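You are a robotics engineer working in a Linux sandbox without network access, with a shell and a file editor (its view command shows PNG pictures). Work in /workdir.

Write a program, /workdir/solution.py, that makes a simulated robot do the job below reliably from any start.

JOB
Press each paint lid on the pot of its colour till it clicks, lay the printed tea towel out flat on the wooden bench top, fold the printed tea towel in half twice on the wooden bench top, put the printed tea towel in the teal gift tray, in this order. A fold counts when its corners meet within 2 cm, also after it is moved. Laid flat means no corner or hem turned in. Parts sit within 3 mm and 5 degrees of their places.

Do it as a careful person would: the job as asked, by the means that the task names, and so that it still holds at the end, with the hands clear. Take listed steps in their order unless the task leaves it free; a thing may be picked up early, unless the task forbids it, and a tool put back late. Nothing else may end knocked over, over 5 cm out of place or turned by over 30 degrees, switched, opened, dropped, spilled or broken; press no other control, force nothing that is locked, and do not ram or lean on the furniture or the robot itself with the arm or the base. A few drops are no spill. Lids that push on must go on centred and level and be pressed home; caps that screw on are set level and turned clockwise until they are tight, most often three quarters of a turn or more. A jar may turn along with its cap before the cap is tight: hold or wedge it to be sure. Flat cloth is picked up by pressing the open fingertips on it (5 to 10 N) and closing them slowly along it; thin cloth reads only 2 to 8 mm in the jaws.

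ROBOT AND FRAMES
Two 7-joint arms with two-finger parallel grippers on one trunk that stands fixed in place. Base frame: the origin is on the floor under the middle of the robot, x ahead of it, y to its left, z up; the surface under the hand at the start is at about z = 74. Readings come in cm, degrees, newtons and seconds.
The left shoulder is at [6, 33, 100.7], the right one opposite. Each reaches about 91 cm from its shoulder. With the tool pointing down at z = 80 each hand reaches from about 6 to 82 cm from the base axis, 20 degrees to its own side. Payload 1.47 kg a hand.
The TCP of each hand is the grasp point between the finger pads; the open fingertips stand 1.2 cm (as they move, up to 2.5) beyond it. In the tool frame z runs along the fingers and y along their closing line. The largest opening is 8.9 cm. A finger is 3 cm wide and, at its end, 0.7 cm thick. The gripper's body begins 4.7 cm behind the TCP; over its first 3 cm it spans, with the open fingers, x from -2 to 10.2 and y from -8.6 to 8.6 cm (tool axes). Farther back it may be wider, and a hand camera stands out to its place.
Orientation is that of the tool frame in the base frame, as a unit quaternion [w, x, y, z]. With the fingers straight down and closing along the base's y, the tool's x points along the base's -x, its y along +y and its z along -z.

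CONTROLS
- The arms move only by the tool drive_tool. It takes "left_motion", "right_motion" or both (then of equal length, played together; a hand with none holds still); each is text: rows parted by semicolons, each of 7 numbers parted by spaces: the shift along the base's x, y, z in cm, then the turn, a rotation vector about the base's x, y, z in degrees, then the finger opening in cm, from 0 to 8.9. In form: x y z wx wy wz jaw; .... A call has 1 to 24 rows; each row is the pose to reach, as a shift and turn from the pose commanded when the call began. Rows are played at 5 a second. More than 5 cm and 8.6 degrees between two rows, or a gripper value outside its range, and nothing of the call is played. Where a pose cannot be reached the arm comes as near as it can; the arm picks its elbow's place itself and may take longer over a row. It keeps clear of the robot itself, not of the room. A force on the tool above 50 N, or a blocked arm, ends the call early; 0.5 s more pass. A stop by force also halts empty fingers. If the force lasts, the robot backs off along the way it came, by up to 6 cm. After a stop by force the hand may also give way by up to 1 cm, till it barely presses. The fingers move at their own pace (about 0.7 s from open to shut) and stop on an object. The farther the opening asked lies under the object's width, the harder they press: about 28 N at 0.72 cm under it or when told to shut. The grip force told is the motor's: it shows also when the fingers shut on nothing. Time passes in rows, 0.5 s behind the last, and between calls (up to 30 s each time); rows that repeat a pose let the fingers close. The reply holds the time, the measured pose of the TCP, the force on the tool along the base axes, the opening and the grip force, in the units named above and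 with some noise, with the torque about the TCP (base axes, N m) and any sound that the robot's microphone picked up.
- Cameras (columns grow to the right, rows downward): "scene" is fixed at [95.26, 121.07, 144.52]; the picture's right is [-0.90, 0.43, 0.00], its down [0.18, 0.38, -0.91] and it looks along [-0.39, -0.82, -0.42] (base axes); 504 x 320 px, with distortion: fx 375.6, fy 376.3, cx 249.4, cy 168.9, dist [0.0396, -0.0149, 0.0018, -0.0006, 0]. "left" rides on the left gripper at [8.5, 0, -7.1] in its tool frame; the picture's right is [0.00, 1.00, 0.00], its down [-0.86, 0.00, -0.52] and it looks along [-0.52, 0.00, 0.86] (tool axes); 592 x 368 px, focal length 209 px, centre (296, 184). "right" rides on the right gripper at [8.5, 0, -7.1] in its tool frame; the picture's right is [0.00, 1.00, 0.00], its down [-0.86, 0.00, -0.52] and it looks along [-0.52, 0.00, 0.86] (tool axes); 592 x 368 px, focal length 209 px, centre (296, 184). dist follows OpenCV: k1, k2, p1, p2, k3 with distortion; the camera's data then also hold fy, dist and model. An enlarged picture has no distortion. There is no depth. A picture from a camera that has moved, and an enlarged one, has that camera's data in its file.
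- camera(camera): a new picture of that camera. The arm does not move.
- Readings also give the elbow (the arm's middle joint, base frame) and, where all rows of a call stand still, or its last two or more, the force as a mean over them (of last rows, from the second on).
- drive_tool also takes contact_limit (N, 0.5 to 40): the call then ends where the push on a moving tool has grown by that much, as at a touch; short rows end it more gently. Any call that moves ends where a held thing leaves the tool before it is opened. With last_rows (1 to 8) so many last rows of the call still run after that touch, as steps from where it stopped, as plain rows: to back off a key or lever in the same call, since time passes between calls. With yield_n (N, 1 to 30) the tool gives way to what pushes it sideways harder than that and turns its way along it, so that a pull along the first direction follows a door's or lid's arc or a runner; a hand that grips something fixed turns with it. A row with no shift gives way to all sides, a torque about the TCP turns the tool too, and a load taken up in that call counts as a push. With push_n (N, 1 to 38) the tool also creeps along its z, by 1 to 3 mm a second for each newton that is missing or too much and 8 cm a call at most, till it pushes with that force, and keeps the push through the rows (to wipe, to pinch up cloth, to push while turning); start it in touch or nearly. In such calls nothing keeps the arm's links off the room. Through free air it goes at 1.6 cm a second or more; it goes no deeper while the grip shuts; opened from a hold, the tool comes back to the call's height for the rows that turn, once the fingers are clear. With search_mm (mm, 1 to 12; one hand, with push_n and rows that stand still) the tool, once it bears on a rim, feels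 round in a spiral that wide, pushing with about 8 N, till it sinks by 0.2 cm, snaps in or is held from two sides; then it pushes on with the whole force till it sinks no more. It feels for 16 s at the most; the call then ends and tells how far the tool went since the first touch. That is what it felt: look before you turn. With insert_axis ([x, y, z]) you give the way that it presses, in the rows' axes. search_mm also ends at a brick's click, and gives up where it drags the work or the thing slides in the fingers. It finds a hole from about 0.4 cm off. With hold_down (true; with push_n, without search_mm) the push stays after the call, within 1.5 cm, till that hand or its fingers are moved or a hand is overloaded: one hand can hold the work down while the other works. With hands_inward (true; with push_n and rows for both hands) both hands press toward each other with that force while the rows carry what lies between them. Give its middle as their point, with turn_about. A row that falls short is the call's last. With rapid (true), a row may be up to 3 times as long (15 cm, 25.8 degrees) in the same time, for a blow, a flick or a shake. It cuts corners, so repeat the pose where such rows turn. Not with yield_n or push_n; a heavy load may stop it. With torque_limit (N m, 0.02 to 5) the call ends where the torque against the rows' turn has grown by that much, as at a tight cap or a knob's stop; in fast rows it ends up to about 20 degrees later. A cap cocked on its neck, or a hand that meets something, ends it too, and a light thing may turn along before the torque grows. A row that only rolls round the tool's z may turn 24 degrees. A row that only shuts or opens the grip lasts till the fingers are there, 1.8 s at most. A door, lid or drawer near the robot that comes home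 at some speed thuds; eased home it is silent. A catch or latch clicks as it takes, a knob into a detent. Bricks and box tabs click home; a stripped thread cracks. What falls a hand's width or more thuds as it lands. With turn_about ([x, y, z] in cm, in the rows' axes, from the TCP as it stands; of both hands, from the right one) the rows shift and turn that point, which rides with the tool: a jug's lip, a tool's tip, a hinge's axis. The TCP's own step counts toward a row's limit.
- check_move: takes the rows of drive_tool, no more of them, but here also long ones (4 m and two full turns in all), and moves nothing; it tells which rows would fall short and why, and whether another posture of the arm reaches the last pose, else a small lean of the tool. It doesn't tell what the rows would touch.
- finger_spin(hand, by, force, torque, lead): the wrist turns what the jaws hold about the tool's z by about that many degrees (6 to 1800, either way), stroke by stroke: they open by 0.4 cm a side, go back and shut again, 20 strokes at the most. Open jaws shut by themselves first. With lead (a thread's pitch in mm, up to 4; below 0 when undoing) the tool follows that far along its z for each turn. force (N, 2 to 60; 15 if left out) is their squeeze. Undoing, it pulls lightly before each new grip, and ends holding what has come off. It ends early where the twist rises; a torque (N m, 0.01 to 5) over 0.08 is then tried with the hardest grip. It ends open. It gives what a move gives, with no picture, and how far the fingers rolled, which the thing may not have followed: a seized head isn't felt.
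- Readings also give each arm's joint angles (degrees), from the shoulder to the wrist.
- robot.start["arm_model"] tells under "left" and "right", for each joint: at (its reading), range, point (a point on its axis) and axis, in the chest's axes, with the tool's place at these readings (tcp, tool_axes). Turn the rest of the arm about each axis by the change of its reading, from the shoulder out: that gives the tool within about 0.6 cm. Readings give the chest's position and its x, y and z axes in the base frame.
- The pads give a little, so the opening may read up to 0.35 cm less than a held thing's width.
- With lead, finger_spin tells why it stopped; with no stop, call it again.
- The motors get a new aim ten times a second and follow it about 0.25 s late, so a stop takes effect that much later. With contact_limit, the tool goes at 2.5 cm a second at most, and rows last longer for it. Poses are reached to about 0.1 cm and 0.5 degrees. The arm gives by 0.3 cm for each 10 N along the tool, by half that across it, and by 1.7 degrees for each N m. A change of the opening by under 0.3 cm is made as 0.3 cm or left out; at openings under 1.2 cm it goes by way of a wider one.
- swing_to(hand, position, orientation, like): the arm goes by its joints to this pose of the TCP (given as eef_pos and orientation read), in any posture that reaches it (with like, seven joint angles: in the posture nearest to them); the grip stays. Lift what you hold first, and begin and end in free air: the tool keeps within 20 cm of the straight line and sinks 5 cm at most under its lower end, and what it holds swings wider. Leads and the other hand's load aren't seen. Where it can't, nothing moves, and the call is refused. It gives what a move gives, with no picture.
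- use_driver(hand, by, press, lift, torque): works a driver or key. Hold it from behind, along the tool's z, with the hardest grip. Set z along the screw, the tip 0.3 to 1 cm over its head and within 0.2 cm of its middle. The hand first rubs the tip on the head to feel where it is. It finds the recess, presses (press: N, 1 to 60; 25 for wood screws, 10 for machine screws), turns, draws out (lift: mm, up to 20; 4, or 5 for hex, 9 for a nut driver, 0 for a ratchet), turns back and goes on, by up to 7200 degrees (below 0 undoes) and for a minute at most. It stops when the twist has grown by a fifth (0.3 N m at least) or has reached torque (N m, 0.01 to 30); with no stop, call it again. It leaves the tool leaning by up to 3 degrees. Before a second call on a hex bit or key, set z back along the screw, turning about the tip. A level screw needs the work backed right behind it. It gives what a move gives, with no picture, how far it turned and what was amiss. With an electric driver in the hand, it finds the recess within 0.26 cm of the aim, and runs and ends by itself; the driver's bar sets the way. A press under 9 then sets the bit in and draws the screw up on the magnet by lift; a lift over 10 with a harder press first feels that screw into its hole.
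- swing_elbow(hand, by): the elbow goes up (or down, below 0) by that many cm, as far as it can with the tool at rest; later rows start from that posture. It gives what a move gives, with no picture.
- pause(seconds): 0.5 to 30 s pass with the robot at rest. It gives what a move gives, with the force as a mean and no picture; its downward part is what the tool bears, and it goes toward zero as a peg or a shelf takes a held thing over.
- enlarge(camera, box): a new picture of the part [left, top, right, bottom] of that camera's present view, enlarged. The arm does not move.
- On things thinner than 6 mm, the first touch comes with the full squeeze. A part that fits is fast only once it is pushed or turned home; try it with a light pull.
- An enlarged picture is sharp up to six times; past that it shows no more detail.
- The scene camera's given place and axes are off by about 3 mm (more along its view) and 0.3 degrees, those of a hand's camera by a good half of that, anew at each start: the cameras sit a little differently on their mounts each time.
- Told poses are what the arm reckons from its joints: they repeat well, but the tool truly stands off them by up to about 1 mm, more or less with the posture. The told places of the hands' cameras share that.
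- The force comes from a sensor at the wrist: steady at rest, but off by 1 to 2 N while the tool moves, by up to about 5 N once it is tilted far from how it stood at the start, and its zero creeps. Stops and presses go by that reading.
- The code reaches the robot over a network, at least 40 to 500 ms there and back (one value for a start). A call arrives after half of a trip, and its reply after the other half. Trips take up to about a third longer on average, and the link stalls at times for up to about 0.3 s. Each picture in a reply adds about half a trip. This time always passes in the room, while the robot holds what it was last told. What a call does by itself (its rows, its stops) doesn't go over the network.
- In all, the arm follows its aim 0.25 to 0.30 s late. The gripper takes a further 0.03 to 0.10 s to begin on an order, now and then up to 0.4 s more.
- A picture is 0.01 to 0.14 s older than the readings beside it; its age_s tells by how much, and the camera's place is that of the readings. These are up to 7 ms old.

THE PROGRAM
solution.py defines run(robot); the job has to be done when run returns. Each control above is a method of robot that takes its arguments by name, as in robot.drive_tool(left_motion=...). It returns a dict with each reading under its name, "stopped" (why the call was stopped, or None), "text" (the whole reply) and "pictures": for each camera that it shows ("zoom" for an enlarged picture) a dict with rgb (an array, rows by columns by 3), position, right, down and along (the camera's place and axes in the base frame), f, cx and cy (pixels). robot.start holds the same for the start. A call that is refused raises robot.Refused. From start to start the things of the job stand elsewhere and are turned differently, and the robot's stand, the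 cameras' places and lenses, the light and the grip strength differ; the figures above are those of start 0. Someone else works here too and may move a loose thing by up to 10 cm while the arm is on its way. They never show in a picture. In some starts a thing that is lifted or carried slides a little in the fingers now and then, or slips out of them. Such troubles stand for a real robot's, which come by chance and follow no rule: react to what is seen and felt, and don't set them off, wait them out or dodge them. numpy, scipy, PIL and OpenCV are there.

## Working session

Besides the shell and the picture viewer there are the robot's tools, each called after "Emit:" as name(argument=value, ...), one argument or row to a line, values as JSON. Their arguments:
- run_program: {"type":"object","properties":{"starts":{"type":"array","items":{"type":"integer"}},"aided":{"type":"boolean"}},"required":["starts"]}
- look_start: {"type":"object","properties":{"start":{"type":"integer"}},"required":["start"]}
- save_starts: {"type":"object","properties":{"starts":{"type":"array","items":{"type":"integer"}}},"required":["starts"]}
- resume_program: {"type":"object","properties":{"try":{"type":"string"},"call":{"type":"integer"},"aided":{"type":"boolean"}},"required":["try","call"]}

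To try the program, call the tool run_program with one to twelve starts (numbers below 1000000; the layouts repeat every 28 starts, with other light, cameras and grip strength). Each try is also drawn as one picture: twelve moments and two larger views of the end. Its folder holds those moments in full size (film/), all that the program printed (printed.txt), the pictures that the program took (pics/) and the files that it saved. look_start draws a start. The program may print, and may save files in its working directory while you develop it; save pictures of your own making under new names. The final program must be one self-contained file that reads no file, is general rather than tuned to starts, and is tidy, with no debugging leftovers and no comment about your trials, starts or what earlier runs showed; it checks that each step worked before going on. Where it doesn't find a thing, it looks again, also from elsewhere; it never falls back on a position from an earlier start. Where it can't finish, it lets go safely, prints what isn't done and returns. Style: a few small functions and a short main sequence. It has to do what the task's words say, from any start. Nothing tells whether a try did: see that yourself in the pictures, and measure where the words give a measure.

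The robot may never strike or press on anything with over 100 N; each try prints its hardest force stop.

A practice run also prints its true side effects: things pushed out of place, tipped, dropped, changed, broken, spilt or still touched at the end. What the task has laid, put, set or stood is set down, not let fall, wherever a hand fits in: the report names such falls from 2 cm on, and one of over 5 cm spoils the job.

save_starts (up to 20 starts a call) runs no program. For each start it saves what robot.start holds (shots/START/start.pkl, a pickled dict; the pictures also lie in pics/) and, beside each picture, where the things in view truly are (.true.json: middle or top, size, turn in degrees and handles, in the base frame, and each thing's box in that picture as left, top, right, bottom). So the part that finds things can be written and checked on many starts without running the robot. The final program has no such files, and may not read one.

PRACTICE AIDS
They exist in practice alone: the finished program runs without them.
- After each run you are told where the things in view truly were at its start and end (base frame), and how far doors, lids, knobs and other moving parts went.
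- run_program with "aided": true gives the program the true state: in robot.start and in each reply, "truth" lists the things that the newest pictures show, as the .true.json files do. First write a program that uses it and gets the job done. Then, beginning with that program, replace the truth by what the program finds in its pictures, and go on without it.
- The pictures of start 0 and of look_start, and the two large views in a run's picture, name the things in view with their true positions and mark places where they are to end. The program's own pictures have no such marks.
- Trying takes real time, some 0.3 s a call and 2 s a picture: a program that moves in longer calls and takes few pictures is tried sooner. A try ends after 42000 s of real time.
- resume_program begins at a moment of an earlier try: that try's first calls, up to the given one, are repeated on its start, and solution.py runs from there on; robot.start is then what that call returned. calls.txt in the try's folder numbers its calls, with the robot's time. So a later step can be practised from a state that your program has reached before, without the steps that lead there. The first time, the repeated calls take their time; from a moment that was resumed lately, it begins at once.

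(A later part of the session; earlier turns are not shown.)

```bash
cd /workdir; cat src/cloth.py
```

```text
X, Y = np.eye(2)
FACING = {"left": 270.0, "right": 90.0}
CROSSWISE = {"left": 180.0, "right": 90.0}
BITES, GAP, HEM, INSET, LAYER, FINGER = (3.0, 3.4, 3.8), 1.2, 2.1, 1.5, 0.13, 0.7
LET_FALL = (1.3, 0, 0), (2, 0, 0), (2.7, 0, 0.1), (3.4, 0, 0.3), (3.4, 0, 0.8), (3.4, 0, 2), (3.4, 0, 3.2)
PAT_DOWN = (1.3, 0, 0), (2.3, 0, 0.5), (3.4, 0, 0.9), (3.4, 0, 0.9), (2.4, 1, 0.8), (1.4, 2, 0.2), (1.4, 2, 0), (1.4, 2, 1), (1.4, 2, 5.5)
Bite = collections.namedtuple("Bite", "xy out yaw")
Edge = collections.namedtuple("Edge", "way side layers left right")
Grip = collections.namedtuple("Grip", "yaw inset depth out", defaults=(3.0, (1, 0)))
LOOSE_EDGES = [Edge(way, -1, 1, Grip(270, inset), Grip(yaw, 2.5)) for way, yaw in ((90, 90), (22, 270)) for inset in (2.5, 4.5)]
SINGLE_EDGE = Edge(90, -1, 1, Grip(270, INSET), Grip(90, INSET))
DOUBLE_EDGE = Edge(0, -1, 2, Grip(270, INSET, 3.2), Grip(270, 2.8, 3.2))
FOURFOLD_EDGE = Edge(180, -1, 4, Grip(60, 3.0, 3.5, toward(30)), Grip(90, INSET, 3.2))


def way_of(ends):
    """The way from an edge's right end, which is given last, to its left one."""
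    return unit(ends[0] - ends[1])


def raised(p, by):
    return p + vec(0, 0, by, 0, 0, 0)


def level_reach(hand, p, limit=63.8):
    """The pose, leaning as far as it takes to reach it, but so that both fingertips stay on one level."""
    way = toward(p[3]) * np.sign(toward(p[3]) @ (p[:2] - SHOULDER[hand][:2]))
    p = p.copy()
    for _ in range(15):
        if stretch(hand, p) > limit and way @ unit(p[:2] - SHOULDER[hand][:2]) > 0.3:
            p += vec(0, 0, 0.04, 0, *(2 * way))
    return reachable(hand, p, limit + 0.4)


def levelled(poses, limit=63.8):
    """The poses within reach; a right hand that stands before the left one leans along with it, so that the wrists keep apart."""
    leaning = {h: level_reach(h, p, limit) for h, p in poses.items()}
    if len(poses) == 2 and poses["left"][0] > poses["right"][0] + 8:
        leaning["right"] = level_reach("right", poses["right"] + leaning["left"] - poses["left"], limit)
    return leaning


def abreast(middle, height, span, yaws=FACING, across=Y):
    """Poses for both hands; across points from the right one to the left one."""
    return {h: reachable(h, pose(middle + SIDE[h] * across * span / 2, TOP + height, yaws[h] + heading(across) - 90)) for h in HANDS}


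def over(hand, xy, height, yaw=180.0):
    return {hand: reachable(hand, pose(xy, TOP + height, yaw))}


def apart(bot):
    return norm(bot.pose("left")[:3] - bot.pose("right")[:3])


def carry(bot, *stations, **options):
    """Takes the hands through the stations and makes sure that they got there."""
    stopped = bot.follow({h: [s[h] for s in stations] for h in stations[0]}, **options)["stopped"]
    if stopped or bot.misses(stations[-1]):
        raise Setback(stopped or "a hand fell short")


class Bench:
    """The bench's near edge, the tray, and the middle of the free lane to the right of it."""

    def __init__(self, bot):
        self.bot = bot
        for xy in ((48, 25), (40, 40), (55, 30), (45, 15)):
            self.post = over("left", xy, 42)
            carry(bot, self.post, jaw=OPEN)
            pic = bot.look("left")
            if self.find_tray(pic):
                break
        else:
            raise Setback("the tray is not to be seen")
        self.post = over("left", (48, max(25, self.tray[1] + 2)), 42)
        self.lane = np.clip(0, self.tray[1] - 45, self.tray[1] - 39)
        scene = Scene(pic, TOP, ((10, self.lane - 5), (60, self.lane + 22)))
        self.edge = np.median(scene.xy[np.argmax(ndi.binary_opening(scene.wood, iterations=3) | scene.cloth, 0), 0, 0])
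        self.area = vec(self.edge, self.lane - 27), vec(self.edge + 76, self.tray[1] + 24)

    def find_tray(self, *pics):
        """The tray is what shows teal both on the level of its rim and on that of its foot."""
        levels = [(Scene(pic, TOP), Scene(pic, TOP + TRAY_HEIGHT)) for pic in pics]
        teal = ndi.binary_opening(np.any([foot.teal & rim.teal for foot, rim in levels], 0), iterations=2)
        if not teal.any():
            return False
        middle, size, angle = cv2.minAreaRect(np.float32(levels[0][0].xy[largest(ndi.binary_dilation(teal, iterations=20), teal) & teal]))
        log("TRAYSEEN", vec(*middle), vec(*size), angle, TRUTH.get("towel tray", {}).get("top"), TRUTH.get("towel tray", {}).get("yaw"))
        if abs(np.sort(size) - TRAY_SIZE).max() > 2.5:
            return False
        self.tray, self.tray_way = vec(*middle), toward(nearest_turn(angle + 90 * (size[1] > size[0]), 90, 180))
        return True

    def free(self, xy, margin):
        """Whether these places keep that far from the bench's edge and the tray's walls."""
        beyond_wall = (abs((xy - self.tray) @ np.array([right_of(self.tray_way), self.tray_way]).T) - TRAY_SIZE / 2).max(-1)
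        return (abs(beyond_wall) > margin) & (xy > self.area[0] + margin - (2.5, 0)).all(-1)

    def has_room(self, bite, opening):
        middle, half = bite.xy + bite.out * opening / 2, toward(bite.yaw + 90) * (opening / 2 + 0.3)
        return self.free(np.linspace(middle - half, middle + half), 1.9).all()

    def see(self, hand, around=None, radius=9, height=0.2, plain=0.0):
        if around is None:
            return Scene(self.bot.look(hand), TOP + height, self.area)
        return Scene(self.bot.look(hand), TOP + height, (np.maximum(around - radius, self.area[0]), around + radius), 0.1 if radius < 15 else 0.2, plain)

    def overview(self):
        carry(self.bot, self.post | over("right", (self.edge + 27, self.lane - 6.5), 38, 90), jaw=OPEN)
        log("JOINTS", *[self.bot.state[h + "_joint angles"] for h in HANDS])
        for h in HANDS:
            self.bot.relax(h)
        self.find_tray(self.bot.look("left"))
        return self.see("right")

    def close_view(self, xy, yaw=180):
        carry(self.bot, over("left", self.bot.pose("left")[:2] + 12 * Y, 22, self.bot.pose("left")[3]))
        carry(self.bot, self.post | over("right", xy, 22, yaw), jaw=OPEN)
        self.find_tray(self.bot.look("left"))
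        scene = self.see("right", height=0.5)
        log("FOLDED", vec(*cv2.minAreaRect(np.float32(scene.points()))[1]), scene.area(), TW())
        return scene

    def ends_below(self, guesses, side, height, radius=9):
        """Each hand's close view of its end of an edge."""
        return np.array([self.see(h, guesses[i], radius, height, 0.01).ends(way_of(guesses), side)[i] for i, h in enumerate(HANDS)])


def above(bites, height):
    return levelled({h: pose(bite.xy, TOP + height, bite.yaw) for h, bite in bites.items()})


def finger_loads(bot, hand, unloaded, spread):
    """The sum of the forces on the two fingertips, and by how much the outer one bears more."""
    force, torque = np.split(bot.wrench(hand) - unloaded, 2)
    torque = 100 * torque - np.cross(TIP * pointing(bot.pose(hand)), force)
    return force[2], 2 * torque[:2] @ right_of(spread) / max(spread @ spread, 1)


def stroke(bot, bites, jaws, thickness, base, force, heights=(8, 3.5, 1.5), balanced=False):
    """One fingertip holds the cloth down at the bite, while the other one, farther out and that much lower, goes through these openings."""
    def touching(h, jaw):
        slope = drops[h] / (max(jaw, 0 if jaws[-1] else 3) + FINGER)
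        height = bases[h] + drops[h] - slope * (jaw + FINGER) / 2
        return pose(bites[h].xy + bites[h].out * jaw / 2, TOP + height, bites[h].yaw, -bites[h].out * np.degrees(slope))

    def at(jaw):
        return {h: advance(touching(h, jaw) + leans[h], TIP - tip_length(jaw)) for h in bites}

    bases, drops = dict.fromkeys(bites, base + 0.05), {h: 1.2 * thickness * norm(bite.out) for h, bite in bites.items()}
    hardest = {h: max((raised(touching(h, jaw), 2) for jaw in jaws), key=lambda p: stretch(h, p)) for h in bites}
    leans = {h: p - hardest[h] for h, p in levelled(hardest).items()}
    carry(bot, *({h: reachable(h, raised(p, z), 64.2) for h, p in at(jaws[0]).items()} for z in heights), jaw=jaws[0])
    unloaded, now = {h: bot.wrench(h) for h in bites}, at(jaws[0])
    carry(bot, now, step=0.4)
    for _ in range(8):
        loads = {h: finger_loads(bot, h, unloaded[h], bite.out * (jaws[0] + FINGER)) for h, bite in bites.items()}
        log("LOAD", *[vec(*loads[h], drops[h], bases[h]) for h in bites])
        if all(press - balanced * abs(excess) > 0.6 * force for press, excess in loads.values()):
            break
        for h, (press, excess) in loads.items():
            tilt = -0.09 * np.clip(excess / press, -1, 1) if balanced and press > 3 else 0
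            drops[h] += tilt
            bases[h] += np.clip((press - force) / 20, -force / 25, 0.6) - tilt / 2
        bot.play({h: [[*motion(now[h], p), jaws[0]]] for h, p in at(jaws[0]).items()})
        now = at(jaws[0])
    log("PRESS")
    if max(loads.values())[0] > 35:
        raise Setback("the fingers stand on something")
    bot.play({h: [[*motion(now[h], at(jaw)[h]), jaw] for jaw in jaws] for h in bites})
    if balanced:
        log("AFTER", *[vec(*finger_loads(bot, h, unloaded[h], bite.out * (jaws[-1] + FINGER))) for h, bite in bites.items()])


def pinch(bot, bench, bites, opening, thickness, base=0.0, force=7):
    """Ploughs the cloth up against the inner fingertip and lifts it. Returns whether the fingers hold any."""
    if not all(bench.has_room(bite, opening) for bite in bites.values()):
        raise Setback("no room for the fingers")
    stroke(bot, bites, (*np.arange(opening, 1.3, -0.5), 0), thickness, base, force)
    bot.follow({h: [p] for h, p in above(bites, 2.7 + thickness).items()}, step=1.5)
    return all(0.15 < bot.width(h) < 2.5 for h in bites)


def release(bot, outs, steps):
    """Opens outward only, so that the hem between the fingers falls that way; steps give opening, advance and rise."""
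    rows = {}
    for h, out in outs.items():
        way, back = rotation(bot.pose(h)).apply([[0, 1, 0], [0, 0, -1]])
        way, back = way * np.sign(way[:2] @ out), back if back[0] < 0 else vec(0, 0, 1)
        rows[h] = [[*(way * jaw / 2 + vec(*out, 0) * ahead + back * max(rise, -way[2] * jaw)), 0, 0, 0, jaw] for jaw, ahead, rise in steps]
    bot.play(rows)


def grip_spots(bench, scene, hand):
    points = scene.xy[ndi.distance_transform_edt(scene.cloth) * scene.cell > 2.6]
    return points[bench.free(points, 5.2) & (abs(norm(points - SHOULDER[hand][:2]) - 49) < 29) & (SIDE[hand] * (points[:, 1] - bench.lane) > -20)]


def take_anywhere(bot, bench, scene, hand, away_from):
    """Pinches the top layer as far from that point as the hand can."""
    spots = grip_spots(bench, scene, hand)
    if not len(spots):
        raise Setback("the towel is out of reach")
    spot = spots[np.argmax(norm(spots - away_from))]
    yaw = heading(spot - SHOULDER[hand][:2]) + 180
    if stretch(hand, pose(spot, TOP + 3)) < 63.8:
        yaw = nearest_turn(heading(spot - away_from) + 90, 180, 180)
    out = toward(nearest_turn(yaw + 90, heading(spot - scene.points().mean(0)), 180))
    for opening, *touch in ((4.0, 0, 0.3, 7), (6.0, 0.25, 0, 12)):
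        if pinch(bot, bench, {hand: Bite(spot - out * opening / 2, out, yaw)}, opening, *touch):
            return
    raise Setback("the fingers did not get the towel")


def take_corner(bot, bench, hand, corner, depth, yaw):
    bite = Bite(corner.xy + corner.short * INSET + corner.long * depth, -corner.long, nearest_turn(heading(corner.short), yaw, 180))
    held = bench.has_room(bite, depth + GAP) and pinch(bot, bench, {hand: bite}, depth + GAP, LAYER)
    zoom(bot, [hand], "corner")
    return held


def drop_end(bot, hand):
    carry(bot, over(hand, bot.pose(hand), 2.5, bot.pose(hand)[3]), step=3)
    bot.play({hand: [[0, 0, rise, 0, 0, 0, 3.5] for rise in (0, 3, 7)]})


def fetch(bot, bench):
    """The left hand brings the towel into the lane. Returns the right hand's view of it and where it was let go."""
    for offset in (8, -12, 24):
        carry(bot, over("left", bench.tray + (15, offset), 30, 270) | over("right", (bench.edge + 22, bench.lane - 32), 30, 90))
        scene = bench.see("left", height=2)
        if len(grip_spots(bench, scene, "left")):
            break
    take_anywhere(bot, bench, scene, "left", scene.points().mean(0) + (10, 10))
    end = vec(bench.edge + 50, bench.lane + 22)
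    carry(bot, over("left", bot.pose("left")[:2] - (4, 4), 36), over("left", (bench.edge + 5, bench.lane + 2), 46))
    carry(bot, over("left", end, 8), step=3.5)
    drop_end(bot, "left")
    carry(bot, bench.post | over("right", (bench.edge + 20, bench.lane + 3), 23, 90), jaw=OPEN)
    bot.relax("right")
    scene = bench.see("right")
    log("FETCHED", TW())
    return scene, end


def trail(bot, bench, scene, away_from):
    """The right hand drags the towel up over the bench's edge, so that a corner comes last. Returns how far it went."""
    start, end = vec(bench.edge - 5, min(bench.lane + 10, 0)), vec(bench.edge + 57, bench.lane - 13)
    take_anywhere(bot, bench, scene, "right", away_from)
    carry(bot, over("right", bot.pose("right"), 15), over("right", (bench.edge + 13, bench.lane), 50), over("right", start, 58))
    carry(bot, over("right", start, 44), over("right", (start + end) / 2, 20), over("right", end, 8), over("right", end - (17, 9), 17), step=4.2)
    bot.relax("right")
    return start, end


def take_tip(bot, bench, start, end):
    """The left hand takes the trailing corner, if that is far enough from the right one. Returns how far."""
    for depth in BITES:
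        carry(bot, over("left", start + (17, 0), 23, 270), jaw=OPEN)
        scene = bench.see("left", start + (17, -7), 22)
        if scene.area() < 10:
            return 0
        tip = scene.farthest(start - end)
        inward = unit(scene.points()[norm(scene.points() - tip) < 8].mean(0) - tip)
        seen = [c for c in scene.corners() if norm(c.xy - tip) < 4]
        log("TIP", depth, norm(tip - end), [(np.round(c.xy, 1).tolist(), round(c.flaw, 2)) for c in scene.corners(1)], bot.width("right"), DIST(bot.pose("right")), DIST(vec(*tip, TOP)))
        if norm(tip - end) < 42:
            return 0
        if take_corner(bot, bench, "left", seen[0] if seen else Corner(tip - right_of(inward) * INSET, inward, right_of(inward), 1), depth, 240):
            return norm(tip - end)
    return 0


def take_diagonal(bot, bench, scene):
    """Returns a span that the hands can spread to."""
    scene, end = (scene, scene.points().mean(0) + (-4, 4)) if len(grip_spots(bench, scene, "right")) else fetch(bot, bench)
    for _ in range(4):
        start, end = trail(bot, bench, scene, end)
        length = take_tip(bot, bench, start, end)
        if length:
            return min(length - 2.5, 44)
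        carry(bot, bench.post | over("right", end - (10, 0), 6), jaw={"left": OPEN})
        drop_end(bot, "right")
        scene = bench.overview()
    raise Setback("no two opposite corners found")


def lay_diagonal(bot, bench, span):
    """Laid down by its diagonal the towel shows its other corners. The right hand lets go."""
< truncated lines 293-310 >
... else Corner(ear, -right_of(short), short, 1)


def take_ear(bot, bench, span):
    """The right hand changes from the diagonal to the short edge."""
    for again in (False, True):
        if again:
            take_anywhere(bot, bench, bench.see("right"), "right", bot.pose("left")[:2])
        lay_diagonal(bot, bench, max(apart(bot), span - 3) if again else span)
        for depth in BITES:
            ear = find_ear(bot, bench)
            if not ear:
                break
            if take_corner(bot, bench, "right", ear, depth, 160):
                return
    raise Setback("the fingers did not get the corner")


def pull_taut(bot, bench, yaws, limit):
    """Returns the span at which the held edge is taut, and how it twists the left hand."""
    middle, span = vec(bench.edge + 14, bench.lane + 2), np.clip(apart(bot), 23, 26)
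    carry(bot, abreast(middle, 27, span, yaws))
    slack, twist = bot.force("left")[1], bot.state["left_ft_torque"][2]
    while span < limit and slack - bot.force("left")[1] < 4:
        span += 2.5 if span < 27 else 1.2
        carry(bot, abreast(middle, 27, span, yaws))
    log("NOTE U%.1f/%.1f/%.2f" % (span, slack - bot.force("left")[1], bot.state["left_ft_torque"][2] - twist))
    return min(span, limit, SHORT - 2 * INSET), bot.state["left_ft_torque"][2] - twist


class Hold:
    """The way both hands hold an edge of the towel, and where they have to be for any other place of it."""

    def __init__(self, edge, ends, deeper=0.0):
        self.edge, self.ends, self.deeper = edge, ends, deeper
        self.length = norm(ends[0] - ends[1])
        self.bites = self.bites_for(ends.mean(0), way_of(ends), edge.side)
        self.opening = max(edge.right.depth, edge.layers) + deeper + GAP

    def bites_for(self, middle, across, side):
        """Side is 1 or -1 for an edge that lies facing to the right or left of its way, and 0 for one that the towel hangs from."""
        bites, turn = {}, nearest_turn(heading(across), self.edge.way) - 90
        for h, grip in zip(HANDS, self.edge[-2:]):
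            ways = np.array([side * right_of(across), SIDE[h] * across])
            xy = middle + (vec(-grip.depth, self.length / 2 - grip.inset) - vec(*grip.out) * self.deeper) @ ways
            bites[h] = Bite(xy, grip.out @ ways, grip.yaw + turn)
        return bites

    def poses(self, middle, across, side, height):
        return {h: reachable(h, pose(bite.xy, TOP + height, bite.yaw), 62.2) for h, bite in self.bites_for(middle, across, side).items()}

    def lifted(self, back, height, flat=1):
        across = way_of(self.ends)
        return self.poses(self.ends.mean(0) - self.edge.side * right_of(across) * back, across, self.edge.side * flat, height)

    def possible(self, bench):
        return (way_of(self.ends) @ toward(self.edge.way) > 0.85 and 15.5 < norm(self.bites["left"].xy - self.bites["right"].xy) < SHORT
                and all(bench.has_room(bite, self.opening) and 22.5 < norm(bite.xy - SHOULDER[h][:2]) < 77 for h, bite in self.bites.items()))


def close_on(bot, bench, hold):
    """Returns whether all layers came up with the fingers."""
    thickness, force = {1: (LAYER, 6), 2: (0.22, 9.5), 4: (0.43, V["force4"])}[hold.edge.layers]
    stroke(bot, hold.bites, (*np.arange(hold.opening, 1.3, -0.5), 0), thickness, 0, force, (5.5, 3, 1.5), force > 10)
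    far = np.argmax(hold.ends[:, 0])
    if hold.edge.layers > 1:
        zoom(bot, [HANDS[far]], "shut")
        log("SHUT", bot.pose(HANDS[far])[:3], TW())
    with contextlib.suppress(Setback):
        if hold.edge.layers == 1:
            carry(bot, above(hold.bites, 2.8), step=1.5)
            return min(map(bot.width, HANDS)) > 0.15
        carry(bot, hold.lifted(0, 2.5), hold.lifted(7, 6.5, 0.4), step=2)
        behind = bench.see(HANDS[far], hold.ends[far], 12).cover(hold.ends[far] - 2 * X, 4)
        log("BEHIND", behind)
        return min(map(bot.width, HANDS)) > 0.15 and behind < 0.06
    return False


def take_edge(bot, bench, scene, edge):
    """Lifts all layers of the edge by its two ends."""
    hold = Hold(edge, scene.ends(scene.axis(toward(edge.way)), edge.side))
    for deeper in (0, 0.4, 0.8):
        if edge.layers == 4:
            carry(bot, above(hold.bites, 7) | {"right": above(hold.bites, 20)["right"]}, jaw=OPEN)
        carry(bot, above({h: bite._replace(xy=bite.xy + 2 * bite.out) for h, bite in hold.bites.items()}, 10), jaw=OPEN)
        hold = Hold(edge, bench.ends_below(hold.ends, edge.side, 0.4 if edge.layers == 1 else 1.1), deeper)
        log("ENDS", edge.layers, deeper, *hold.ends, TW())
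        if not hold.possible(bench):
            raise Setback("the edge is out of shape")
        held = close_on(bot, bench, hold)
        zoom(bot, HANDS, "edge")
        log("HELD", held, *[bot.width(h) for h in HANDS], *[bot.pose(h)[:3] for h in HANDS], TW())
        if held:
            return hold
        carry(bot, hold.lifted(-0.3, 2), hold.lifted(-0.5, 0.3 + 0.1 * edge.layers), step=1.5)
        release(bot, {h: bite.out for h, bite in hold.bites.items()}, LET_FALL)
    raise Setback("the fingers did not get the whole edge")


def set_down(bot, goal, out):
    carry(bot, *({h: p + vec(*(-back * out), rise, 0, 0, 0) for h, p in goal.items()} for back, rise in ((2, 3), (0, 1.2), (0, 0.4), (0, 0))), step=2.5)


def comb_out(bot, bench, yaws, span):
    """Hangs the towel in front of the bench, draws it up over the edge and lays it down at full length."""
    length, tail = LONG - HEM, vec(max(bench.edge + 4, 27), bench.lane)
    too_far = norm(tail + (LONG, span / 2) - SHOULDER["left"][:2]) - 80
    tail[1] += np.clip(too_far, 0, 2)
    way = toward(np.clip(1.5 * (too_far - 4), 0, 4.5))
    grip = span, yaws, -right_of(way)
    front, end = tail - way * (tail[0] - bench.edge + 5), tail + way * length
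    carry(bot, abreast(front + (15, 2), 30, span - 1, {h: (bot.pose(h)[3] + yaws[h]) / 2 for h in HANDS}), abreast(front, LONG + 2, *grip))
    carry(bot, *(abreast(xy, z, *grip) for xy, z in ((front, LONG - 10), (front + 31 * way, 7), (end - 6 * way, 4))), step=3.8)
    set_down(bot, {h: p - vec(*(2.7 * way), 0, 0, 0, 0) for h, p in abreast(end + 2.7 * way, 0.85, *grip).items()}, way)
    release(bot, dict.fromkeys(HANDS, way), PAT_DOWN)
    log("COMBED", tail, TW())


def loose_edge(bench, scene):
    """A short edge that the hands can take, with an end that the print shows to be a corner."""
    for edge in LOOSE_EDGES if scene.area() > 0.62 * LONG * SHORT else ():
        across = scene.axis(toward(edge.way))
        ends = scene.ends(across)
        known = any(norm(c.xy - end) < 3 and abs(c.short @ across) > 0.8 for c in scene.corners(0.6) for end in ends)
        if known and Hold(edge, ends).possible(bench):
            return edge


def spread(bot, bench, scene, edge):
    """Combs the towel out by this loose edge, or else by a short edge that is first found in the heap."""
    if edge:
        take_edge(bot, bench, scene, edge)
        yaws = {"left": edge.left.yaw, "right": edge.right.yaw}
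        comb_out(bot, bench, yaws, pull_taut(bot, bench, yaws, SHORT - edge.left.inset - edge.right.inset)[0])
    else:
        take_ear(bot, bench, take_diagonal(bot, bench, scene))
        span, twist = pull_taut(bot, bench, CROSSWISE, SHORT - 2)
        comb_out(bot, bench, FACING | {"left": 90 if twist < 0 and span > 25 else 270}, span)


def flatten(bot, bench):
    passes = 0
    for turn in range(14):
        scene = bench.overview()
        edge = passes < 3 and loose_edge(bench, scene)
        log("VIEW_flat", turn, scene.lies_flat(), edge and edge.way, scene.cloth.sum() * 0.04 / 1680, TW(), [(np.round(c.xy, 1).tolist(), round(c.flaw, 2)) for c in scene.corners(1)])
        if passes and scene.lies_flat() and Hold(SINGLE_EDGE, scene.ends(scene.axis(Y))).possible(bench):
            return scene
        LATE(bot)
        passes = passes + 1 if edge else 0
        try:
            spread(bot, bench, scene, edge)
        except Setback as trouble:
            log("SETBACK", trouble, [f.name for f in _tb.extract_tb(trouble.__traceback__)][1:])
            let_go(bot, bench)
            passes *= 3
    raise Setback("the towel does not lie flat")


def loosen(bot, hold, middle, across, side, height):
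    """Lets go of the edge that has been set down, and smooths it outward."""
    bites = hold.bites_for(middle, across, side)
    zoom(bot, HANDS, "down")
    log("DOWN", *[bot.pose(h)[:3] for h in HANDS], TW())
    release(bot, {h: bite.out for h, bite in bites.items()}, PAT_DOWN if hold.edge.layers == 1 else LET_FALL)
    log("LOOSE", TW())
    if hold.edge.layers > 1:
        stroke(bot, {h: b._replace(xy=b.xy - 2.8 * b.out) for h, b in bites.items()}, np.arange(1.3, 6, 0.5), -0.12, height - 0.35, V["iron"], (4, 1.5))
        bot.play({h: [[0, 0, rise, 0, 0, 0, 6.2] for rise in (1, 3)] for h in HANDS})
    carry(bot, hold.poses(middle, across, side, 6), hold.poses(middle, across, side, 10))


def lay_over(bot, bench, hold, ends, goal, level):
    """Lays the ends of the held edge at the goal, which moves along with the ends of the lower half if they slide ahead."""
    for last in (V["chase"][hold.edge.layers - 1] == 0, False, True):
        across, slid = way_of(goal), np.zeros(2)
        set_down(bot, hold.poses(goal.mean(0), across, 1, 0.9), right_of(across))
        with contextlib.suppress(Setback):
            slid = (bench.ends_below(ends, 1, level, 6) - ends) @ right_of(across)
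        log("SLID", slid, TW())
        slid = slid[:3 - hold.edge.layers].clip(0, 2.5)
        if last or max(slid) < 0.7:
            break
        ends, goal = (points + np.outer(slid, right_of(across)) for points in (ends, goal))
    loosen(bot, hold, goal.mean(0), across, 1, 0.9)
    return goal


def turn_over(bot, bench, scene, edge, low, high, arc, level):
    """Lifts the edge toward the opposite one, whose middle is first drawn within these bounds. Returns the hold and the ends of the lower half."""
    ends = scene.ends(scene.axis(toward(edge.way)), -edge.side)
    across, hold = way_of(ends), take_edge(bot, bench, scene, edge)
    ends += ends.mean(0).clip(low, high) - ends.mean(0)
    carry(bot, *(hold.poses(ends.mean(0) - right_of(across) * back, across, side, height) for back, height, side in arc), step=2.8)
    ends = bench.ends_below(ends, 1, level, 8.5)
    log("TAILS", *ends, norm(ends[0] - ends[1]) - hold.length, TW())
    if abs(norm(ends[0] - ends[1]) - hold.length) > 3:
        raise Setback("the lower half is out of shape")
    return hold, ends


def fold_along(bot, bench, scene):
    """Turns the near half over onto the far one."""
    arc = (29, 26, 0), (22, 20.5, 0), (14, 13, 0)
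    hold, ends = turn_over(bot, bench, scene, SINGLE_EDGE, None, (max(bench.edge + 28, 55), bench.tray[1] - 40), arc, 0.4)
    across = way_of(ends)
    goal = ends + np.outer(V["beyond1"], right_of(across)) - V["aside1"] * across
    carry(bot, hold.poses(goal.mean(0) - 6 * right_of(across), way_of(goal), 1, 7), step=2.8)
    middle = lay_over(bot, bench, hold, ends, goal, 0.4).mean(0)
    carry(bot, hold.poses(middle - 2 * right_of(across), across, 1, 10), jaw=OPEN)
    for h in HANDS:
        bot.look(h, (176, 85, 416, 234))
    log("CORNERS 0", *ends, TW())
    GROSS()
    return bench.close_view(middle - X * LONG / 4)


def fold_across(bot, bench, scene):
    """Turns the left half over onto the right one, corners on corners."""
    arc = (25, 13, 0), (16, 12, 0), (10, 9, 0.4), (6, 7, 0.7)
    hold, ends = turn_over(bot, bench, scene, V["double"], (0, min(-14, bench.tray[1] - 38)), None, arc, 1.1)
    across = way_of(ends)
    goal = ends[0] + np.outer((V["along2"], V["along2"] - hold.length), across) + V["beyond2"] * right_of(across)
    return bench.close_view(lay_over(bot, bench, hold, ends, goal, 1.1).mean(0) + Y * SHORT / 4)


def peer(bot, hand, corner, yaw):
    """An enlarged view straight down on this place."""
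    carry(bot, over(hand, corner + 7 * toward(yaw), 9, yaw), jaw=OPEN)
    pic = bot.look(hand, (200, 22, 392, 142))
    log("PEER", TW())
    return pic


def put_in_tray(bot, bench, scene):
    """Lifts the folded towel by its open side, so that the corners are held together, and lays it in with its fold first."""
    hold, across = take_edge(bot, bench, scene, V["fourfold"]), bench.tray_way
    start, angle, far = hold.ends.mean(0) + 9 * Y, heading(way_of(hold.ends)) % 360, right_of(across)
    way = (0, 0.1, 11), (0.05, 0.25, 17), (0.2, 0.45, 21), (0.5, 0.7, 22), (1, 1, 22)
    carry(bot, *(hold.poses(start + (bench.tray + 9 * far - start) * gone, toward(angle + (90 - angle) * turned), 0, z) for gone, turned, z in way), step=3.5)
    bot.look("scene"); bot.look("left"); bot.look("right"); log("HUNG", bot.width("left"), bot.width("right"), TW())
    descent = (9, 15.5, 0), (7, 12.5, 0), (0, 8, -0.4)
    carry(bot, *(hold.poses(bench.tray + far * ahead, across, side, z) for ahead, z, side in descent), step=2)
    set_down(bot, hold.poses(bench.tray - 8.1 * far, across, -1, 1.3), -far)
    loosen(bot, hold, bench.tray - 8.1 * far, across, -1, 1.3)


def let_go(bot, bench):
    """Lays down in the lane whatever the hands still hold, and lifts them clear."""
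    for h in HANDS:
        bot.relax(h)
    holding = [h for h in HANDS if bot.jaw[h] == 0 and bot.width(h) > 0.08]
    if holding and max(bot.pose(h)[2] for h in holding) > TOP + 8:
        middle = np.mean([bot.pose(h)[:2] for h in HANDS], 0)
        spread = {h: (bot.pose(h)[:2] - middle) * min(1, 45 / apart(bot)) for h in HANDS}
        bot.follow({h: [reachable(h, pose(vec(bench.edge + ahead, bench.lane + 3) + spread[h], TOP + height, bot.pose(h)[3]))
                        for ahead, height in ((16, 42), (36, 25), (36, 5))] for h in HANDS})
    bot.fingers(HANDS, 4)
    for h in sorted(HANDS, key=lambda h: -bot.pose(h)[0]):
        clear = raised(bot.pose(h), max(0, TOP + 14 - bot.pose(h)[2]))
        bot.go(h, *(reachable(h, clear + vec(0, SIDE[h] * aside, 0, 0, 0, 0)) for aside in (0, 10)))


V.update(double=DOUBLE_EDGE, fourfold=FOURFOLD_EDGE)


def pack_towel(bot, bench, scene=None):
    scene = scene or flatten(bot, bench)
    finish(bot, bench, fold_along(bot, bench, scene))


def tray_view(bot, bench):
    carry(bot, over("right", bot.pose("right")[:2] - 8 * Y, 16, bot.pose("right")[3]))
    carry(bot, over("left", bench.tray + (2, 4), 22, 90) | over("right", (bench.edge + 20, bench.tray[1] - 45), 24), jaw=OPEN)
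    scene = Scene(bot.look("left"), TOP + 0.9, (bench.tray - 18, bench.tray + 18), 0.1)
    log("INTRAY", TW())
    peer(bot, "left", scene.ends(scene.axis(Y), -1)[1], 60)


def finish(bot, bench, scene):
    scene = fold_across(bot, bench, scene)
    log("JUDGE", TW())
    GROSS2()
    peer(bot, "right", scene.ends(scene.axis(X), 1)[0], 135)
    scene = REPAIR(bot, bench, scene)
    put_in_tray(bot, bench, scene)
    tray_view(bot, bench)
```

```bash
cd /workdir; sed -n 288,312p src/cloth.py; cat src/clothsee.py src/devcloth.py src/dev.py
```

```text
    raise Setback("no two opposite corners found")


def lay_diagonal(bot, bench, span):
    """Laid down by its diagonal the towel shows its other corners. The right hand lets go."""
    near = vec(max(bench.edge + 6, 29), bench.lane + 20 - span / 2)
    carry(bot, abreast(near + (20, 0), 39, span, CROSSWISE), abreast(near + (36, 0), 37, span, CROSSWISE))
    carry(bot, *(abreast(near + (x, 0), z, span, CROSSWISE) for x, z in ((20, 20), (6, 7), (0, 4.5))), step=4)
    bot.play({"right": [[0, 0, rise, 0, 0, 0, 3.5] for rise in (0, 3, 7)]})


def find_ear(bot, bench):
    """The corner next to the one in the left hand, if it lies open."""
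    hold = bot.pose("left")[:2]
    carry(bot, over("right", hold + (24, -19), 24, 90), jaw=OPEN)
    scene = bench.see("right", hold + (28, -12), 22)
    points = scene.points()
    ear = points[np.argmax(points @ toward(25) - 3 * (norm(points - hold) - SHORT).clip(0))]
    short = unit(hold - ear)
    log("EARS", ear, norm(hold - ear), [(np.round(c.xy, 1).tolist(), round(c.flaw, 2), round(heading(c.short) - heading(short))) for c in scene.corners(1)], DIST(bot.pose("left")), DIST(vec(*ear, TOP)))
    seen = [c for c in scene.corners() if norm(c.xy - ear) < 6 and c.short @ short > 0.6]
    if norm(ear - hold) > 23 - 2 * bool(seen):
        return seen[0] if seen else Corner(ear, -right_of(short), short, 1)




LONG, SHORT = 48.0, 35.0
STARS = np.array([(2.67 + 10.67 * i, 3.5 + 7 * j) for i in range(2) for j in range(2)])
HEARTS = np.array([(8, 7), (8, 14), (18.67, 7)])
TRAY_SIZE, TRAY_HEIGHT = vec(22.5, 30), 3.5
BENCH_AREA = (10, -70), (105, 75)
Corner = collections.namedtuple("Corner", "xy long short flaw")


def largest(mask, weight=None):
    """The connected part of the mask that holds the most weight."""
    parts, count = ndi.label(mask)
    totals = ndi.sum(mask if weight is None else weight, parts, range(1, count + 1))
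    return parts == 1 + np.argmax(totals) if count and max(totals) > 0 else mask & False


def flooded(rgb, inside, outside):
    """The inside, grown up to the sharpest edges that part it from the outside."""
    return cv2.watershed(np.uint8(rgb), np.int32(np.where(inside, 2, outside))) == 2


def shades(rgb):
    return np.moveaxis(np.log(cv2.GaussianBlur(np.float32(rgb), (0, 0), 0.8) + 5), -1, 0)


def wood_colour(pic):
    """Warmth (red over blue) and blue of the bench top, which is the warmest large thing in the picture."""
    r, g, b = shades(pic["rgb"])
    brown = (r > 4.3) & (abs(r - b - 0.35) < 0.3) & (abs(r - g - 0.63 * (r - b)) < 0.05)
    if not brown.any():
        raise Setback("the bench is not to be seen")
    wood = brown & (r - b > np.percentile((r - b)[brown], 80) - 0.12)
    return np.median((r - b)[wood]), np.median(b[wood])


class Scene(Plan):
    """Wood, tray and towel as one picture shows them on the level z; plain is the weight of cloth that shows no print."""

    def __init__(self, pic, z=TOP, area=BENCH_AREA, cell=0.2, plain=0.0):
        super().__init__(pic, z, *area, cell)
        r, g, b = shades(self.rgb)
        warmth, blue = wood_colour(pic)
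        self.clear = self.seen & (np.maximum(r, b) > 4.3)
        self.wood = self.clear & (r - b > warmth - 0.15) & (r - g < 0.45)
        self.teal = self.seen & (g - r > 0.35) & (b - g < 0.3)
        stars = self.clear & (b - g > 0.2) & (b - r > 0.3) & (g - r < 1.3 * (b - g))
        hearts = self.clear & (r - g > 0.4) & (r - g > 2.8 * (g - b))
        blue = np.median(b[self.wood]) if self.wood.mean() > 0.1 else blue
        paleness = np.where(self.clear & (r - b < warmth - 0.1) & (g - r < 0.2), (warmth - r + b).clip(max=0.4) + b - blue, 0)
        pale, marks = paleness > (0.58 if plain else 0.8), stars | hearts
        sure = ndi.binary_closing(pale | marks, iterations=2)
        cloth = ndi.binary_opening(sure | flooded(self.rgb, sure, paleness < 0.25) & (paleness > 0.45), iterations=2)
        self.printed = pale & ndi.maximum_filter(marks, int(5 / cell))
        self.cloth = ndi.binary_fill_holes(largest(cloth, self.printed + plain * pale))
        self.stars, self.hearts = self.middles(self.clear & (b - g > 0.12) & (b - r > 0.18)), self.middles(hearts)

    def middles(self, marks):
        _, _, stats, middles = cv2.connectedComponentsWithStats(np.uint8(marks & self.cloth))
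        return self.low + self.cell * middles[1:, ::-1][stats[1:, -1] * self.cell ** 2 > 1.3]

    def area(self):
        return self.cloth.sum() * self.cell ** 2

    def points(self):
        if self.area() < 4:
            raise Setback("the towel is not to be seen")
        return self.xy[self.cloth]

    def farthest(self, direction):
        return self.points()[np.argmax(self.points() @ direction)]

    def axis(self, near):
        """The way of the outline's sides that is nearest to this one."""
        return toward(nearest_turn(cv2.minAreaRect(np.float32(self.points()))[2], heading(near), 90))

    def at(self, mask, xy):
        return ndi.map_coordinates(mask, ((np.atleast_2d(xy) - self.low) / self.cell).T, order=0)

    def cover(self, xy, radius):
        return (self.cloth | self.printed)[norm(self.xy - xy) < radius].mean()

    def corner(self, u, v, near=None):
        """The corner of the outline between the sides that face u and v."""
        points = self.points()
        points = points[norm(points - (self.farthest(u + v) if near is None else near)) < 3.5]
        return u * np.percentile(points @ u, 98) + v * np.percentile(points @ v, 98)

    def ends(self, across, side=-1):
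        """The left and right end of the side that runs this way and faces to its left (-1) or right (1)."""
        return np.array([self.corner(side * right_of(across), SIDE[h] * across) for h in HANDS])

    def frames(self):
        """For each star, taken as a corner star, the corner that the print implies and the ways of its long and short edge."""
        for star, heart, turn in itertools.product(self.stars, self.hearts, (1, -1)):
            if 5.2 < norm(heart - star) < 7.4:
                angle = heading(heart - star) - turn * heading(HEARTS[0] - STARS[0])
                axes = np.array([toward(angle), toward(angle + 90 * turn)])
                pairs = [(due, min(seen - star, key=lambda mark: norm(mark - due)))
                         for marks, seen in ((STARS[1:], self.stars), (HEARTS, self.hearts)) for due in (marks - STARS[0]) @ axes]
                angle += np.mean([nearest_turn(heading(mark) - heading(due), 0) for due, mark in pairs if norm(mark - due) < 1.7])
                axes = np.array([toward(angle), toward(angle + 90 * turn)])
                yield star - STARS[0] @ axes, axes

    def flaw(self, xy, axes):
        """How much the outline differs from a square corner here; the tip weighs most."""
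        spots = np.mgrid[-3:5:0.25, -3:5:0.25].reshape(2, -1).T
        depth, places = spots.min(1), xy + spots @ axes
        wrong = np.where(depth > 0, ~self.at(self.cloth, places), self.at(self.cloth | ~self.seen, places))
        return np.sum(wrong * (abs(depth) > 0.6) / (1 + norm(spots) / 2)) / 16

    def corners(self, limit=0.25):
        """The towel's own corners that lie open on the bench."""
        found = []
        for c in sorted((Corner(xy, *axes, self.flaw(xy, axes)) for xy, axes in self.frames()), key=lambda c: c.flaw):
            if c.flaw < limit and all(norm(c.xy - f.xy) > 6 for f in found):
                found.append(c._replace(xy=self.corner(-c.long, -c.short, c.xy)))
        return found

    def tips(self):
        """The four ends of the outline's diagonals, in order round it."""
        return np.array([self.farthest(toward(heading(self.axis((1, 0))) + a)) for a in (45, 135, 225, 315)])

    def lies_flat(self):
        """Whether the whole print shows, with full sides and a margin beyond each corner star."""
        if len(self.stars) < 25 or self.area() < LONG * SHORT:
            return False
        sides = list(zip(self.tips(), np.roll(self.tips(), -1, 0), (LONG, SHORT, LONG, SHORT)))
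        gaps = ndi.distance_transform_edt(~self.cloth) * self.cell
        return all(norm(a - b) > full - 2 and self.at(gaps, np.linspace(a, b)).max() < 1.6 and norm(self.stars - a).min() > 2.8 for a, b, full in sides)


V = {"beyond1": (-0.2, 0.7), "beyond2": 0.45, "along2": 0.7, "aside1": 0.0, "iron": 3.5, "force4": 8, "chase": (1, 1)}


def TW():
    t = TRUTH.get("printed tea towel", {})
    if "own_corners" not in t:
        return ""
    c = np.array(t["own_corners"])
    return "TW " + " ".join("(%.1f %.1f %.1f)" % (p[0], p[1], p[2] - 74) for p in c) + " xy %.1f xyz %.1f open %s top %.1f" % (
        norm((c[:, None] - c)[..., :2]).max(), norm(c[:, None] - c).max(), t.get("lies_open"), t["top_z"] - 74)


def DIST(p):
    return norm(np.array(TRUTH.get("printed tea towel", {}).get("own_corners", [[0, 0, 0]])) - p[:3]).round(1)


def zoom(bot, hands, tag):
    for h in hands:
        bot.look(h, (166, 130, 426, 292))
    log("Z_" + tag, *[bot.width(h) for h in hands])


def GOOD_ENOUGH(turn):
    return turn >= 3 and TRUTH.get("printed tea towel", {}).get("lies_open", 0) >= 0.93


def LATE(bot):
    if _time.time() - getattr(bot.robot, "t0", 1e18) > CAP[0] - 900:
        raise TimeoutError("late")


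def GROSS():
    c = np.array(TRUTH.get("printed tea towel", {}).get("own_corners", np.zeros((4, 3))))[:, :2]
    c = c[np.argsort(-c[:, 1])]
    if max(norm(c[0] - c[1]), norm(c[2] - c[3])) > 3.5:
        raise Setback("gross fold 1")


def GROSS2():
    c = np.array(TRUTH.get("printed tea towel", {}).get("own_corners", np.zeros((4, 3))))[:, :2]
    if norm(c[:, None] - c).max() > 4.5:
        raise Setback("gross fold 2")


import os as _os, time as _time, json as _json, traceback as _tb
try:
    START = int(_os.getcwd().split("start")[-1].split("_")[0])
except ValueError:
    START = -1
TRUTH = {}
CAP = [3400]


def log(*a):
    a = [np.round(x, 2).tolist() if isinstance(x, (np.ndarray, float, np.floating)) else x for x in a]
    if START < 0:
        print(*a)
        return
    with open("log.txt", "a") as f:
        print(*a, file=f)


class Spy:
    """Logs every call."""
    def __init__(self, robot):
        self._r = robot
        self.start = robot.start
        self.n = 0
        self.k = 0
        self.t0 = _time.time()
        TRUTH.update({t["name"]: t for t in robot.start.get("truth", [])})
        self.Refused = robot.Refused

    def __getattr__(self, name):
        f = getattr(self._r, name)

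        def call(**kw):
            if _time.time() - self.t0 > CAP[0]:
                raise TimeoutError("cap")
            try:
                rep = f(**kw)
            except Exception as e:
                log("EXC", name, kw, repr(e))
                raise
            self.n += 1
            TRUTH.update({t["name"]: t for t in rep.get("truth", [])})
            head = "#%d [%.0f]" % (self.n, _time.time() - self.t0)
            if name in ("camera", "enlarge"):
                tw = {t["name"]: t for t in rep.get("truth", [])}.get("printed tea towel", {})
                log(head, "PIC", self.k, *kw.values(), tw.get("own_corners", ""), tw.get("lies_open", ""), tw.get("top_z", ""))
                if "truth" in rep:
                    _json.dump(rep["truth"], open("truth%03d.json" % self.k, "w"))
                self.k += 1
            elif "time_s" in rep:
                b = Bot.__new__(Bot); b.state = rep
                hs = [h for h in HANDS if h + "_motion" in kw or kw.get("hand") == h]
                known = ("eef_pos", "orientation", "wrist_force", "ft_torque", "width", "finger_force", "joint angles", "elbow", "mean force", "joints allow")
                extra = [l for l in rep["text"].split("\n") if not l.startswith(("chest", "time_s", "stopped")) and not any(k in l.split(":")[0] for k in known)]
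                log(head, "t=%.1f" % rep["time_s"], "" if name == "drive_tool" else name,
                    *["%s n=%d %s F%s w%.2f j7=%d |" % (h[0], kw.get(h + "_motion", "").count(";") + 1, np.round(b.pose(h), 2).tolist(), b.force(h).tolist(), b.width(h), rep[h + "_joint angles"][6]) for h in hs],
                    {k: v for k, v in kw.items() if "motion" not in k} or "", (rep["stopped"] or "")[:160], extra or "")
            return rep
        return call


def resumed(robot, folder):
    """A bot for a resumed try, with the white balance of that try's first pictures."""
    pics = {}
    for h in HANDS:
        p = _json.load(open("/workdir/runs/%s/pics/000_%s.json" % (folder, h)))
        pics[h] = {k: np.array(v, float) if k in ("position", "right", "down", "along") else v for k, v in p.items()}
        pics[h]["rgb"] = cv2.imread("/workdir/runs/%s/pics/000_%s.png" % (folder, h))[:, :, ::-1].copy()
    spy = Spy(robot)
    spy.start = dict(robot.start, pictures=pics)
    return Bot(spy)
```

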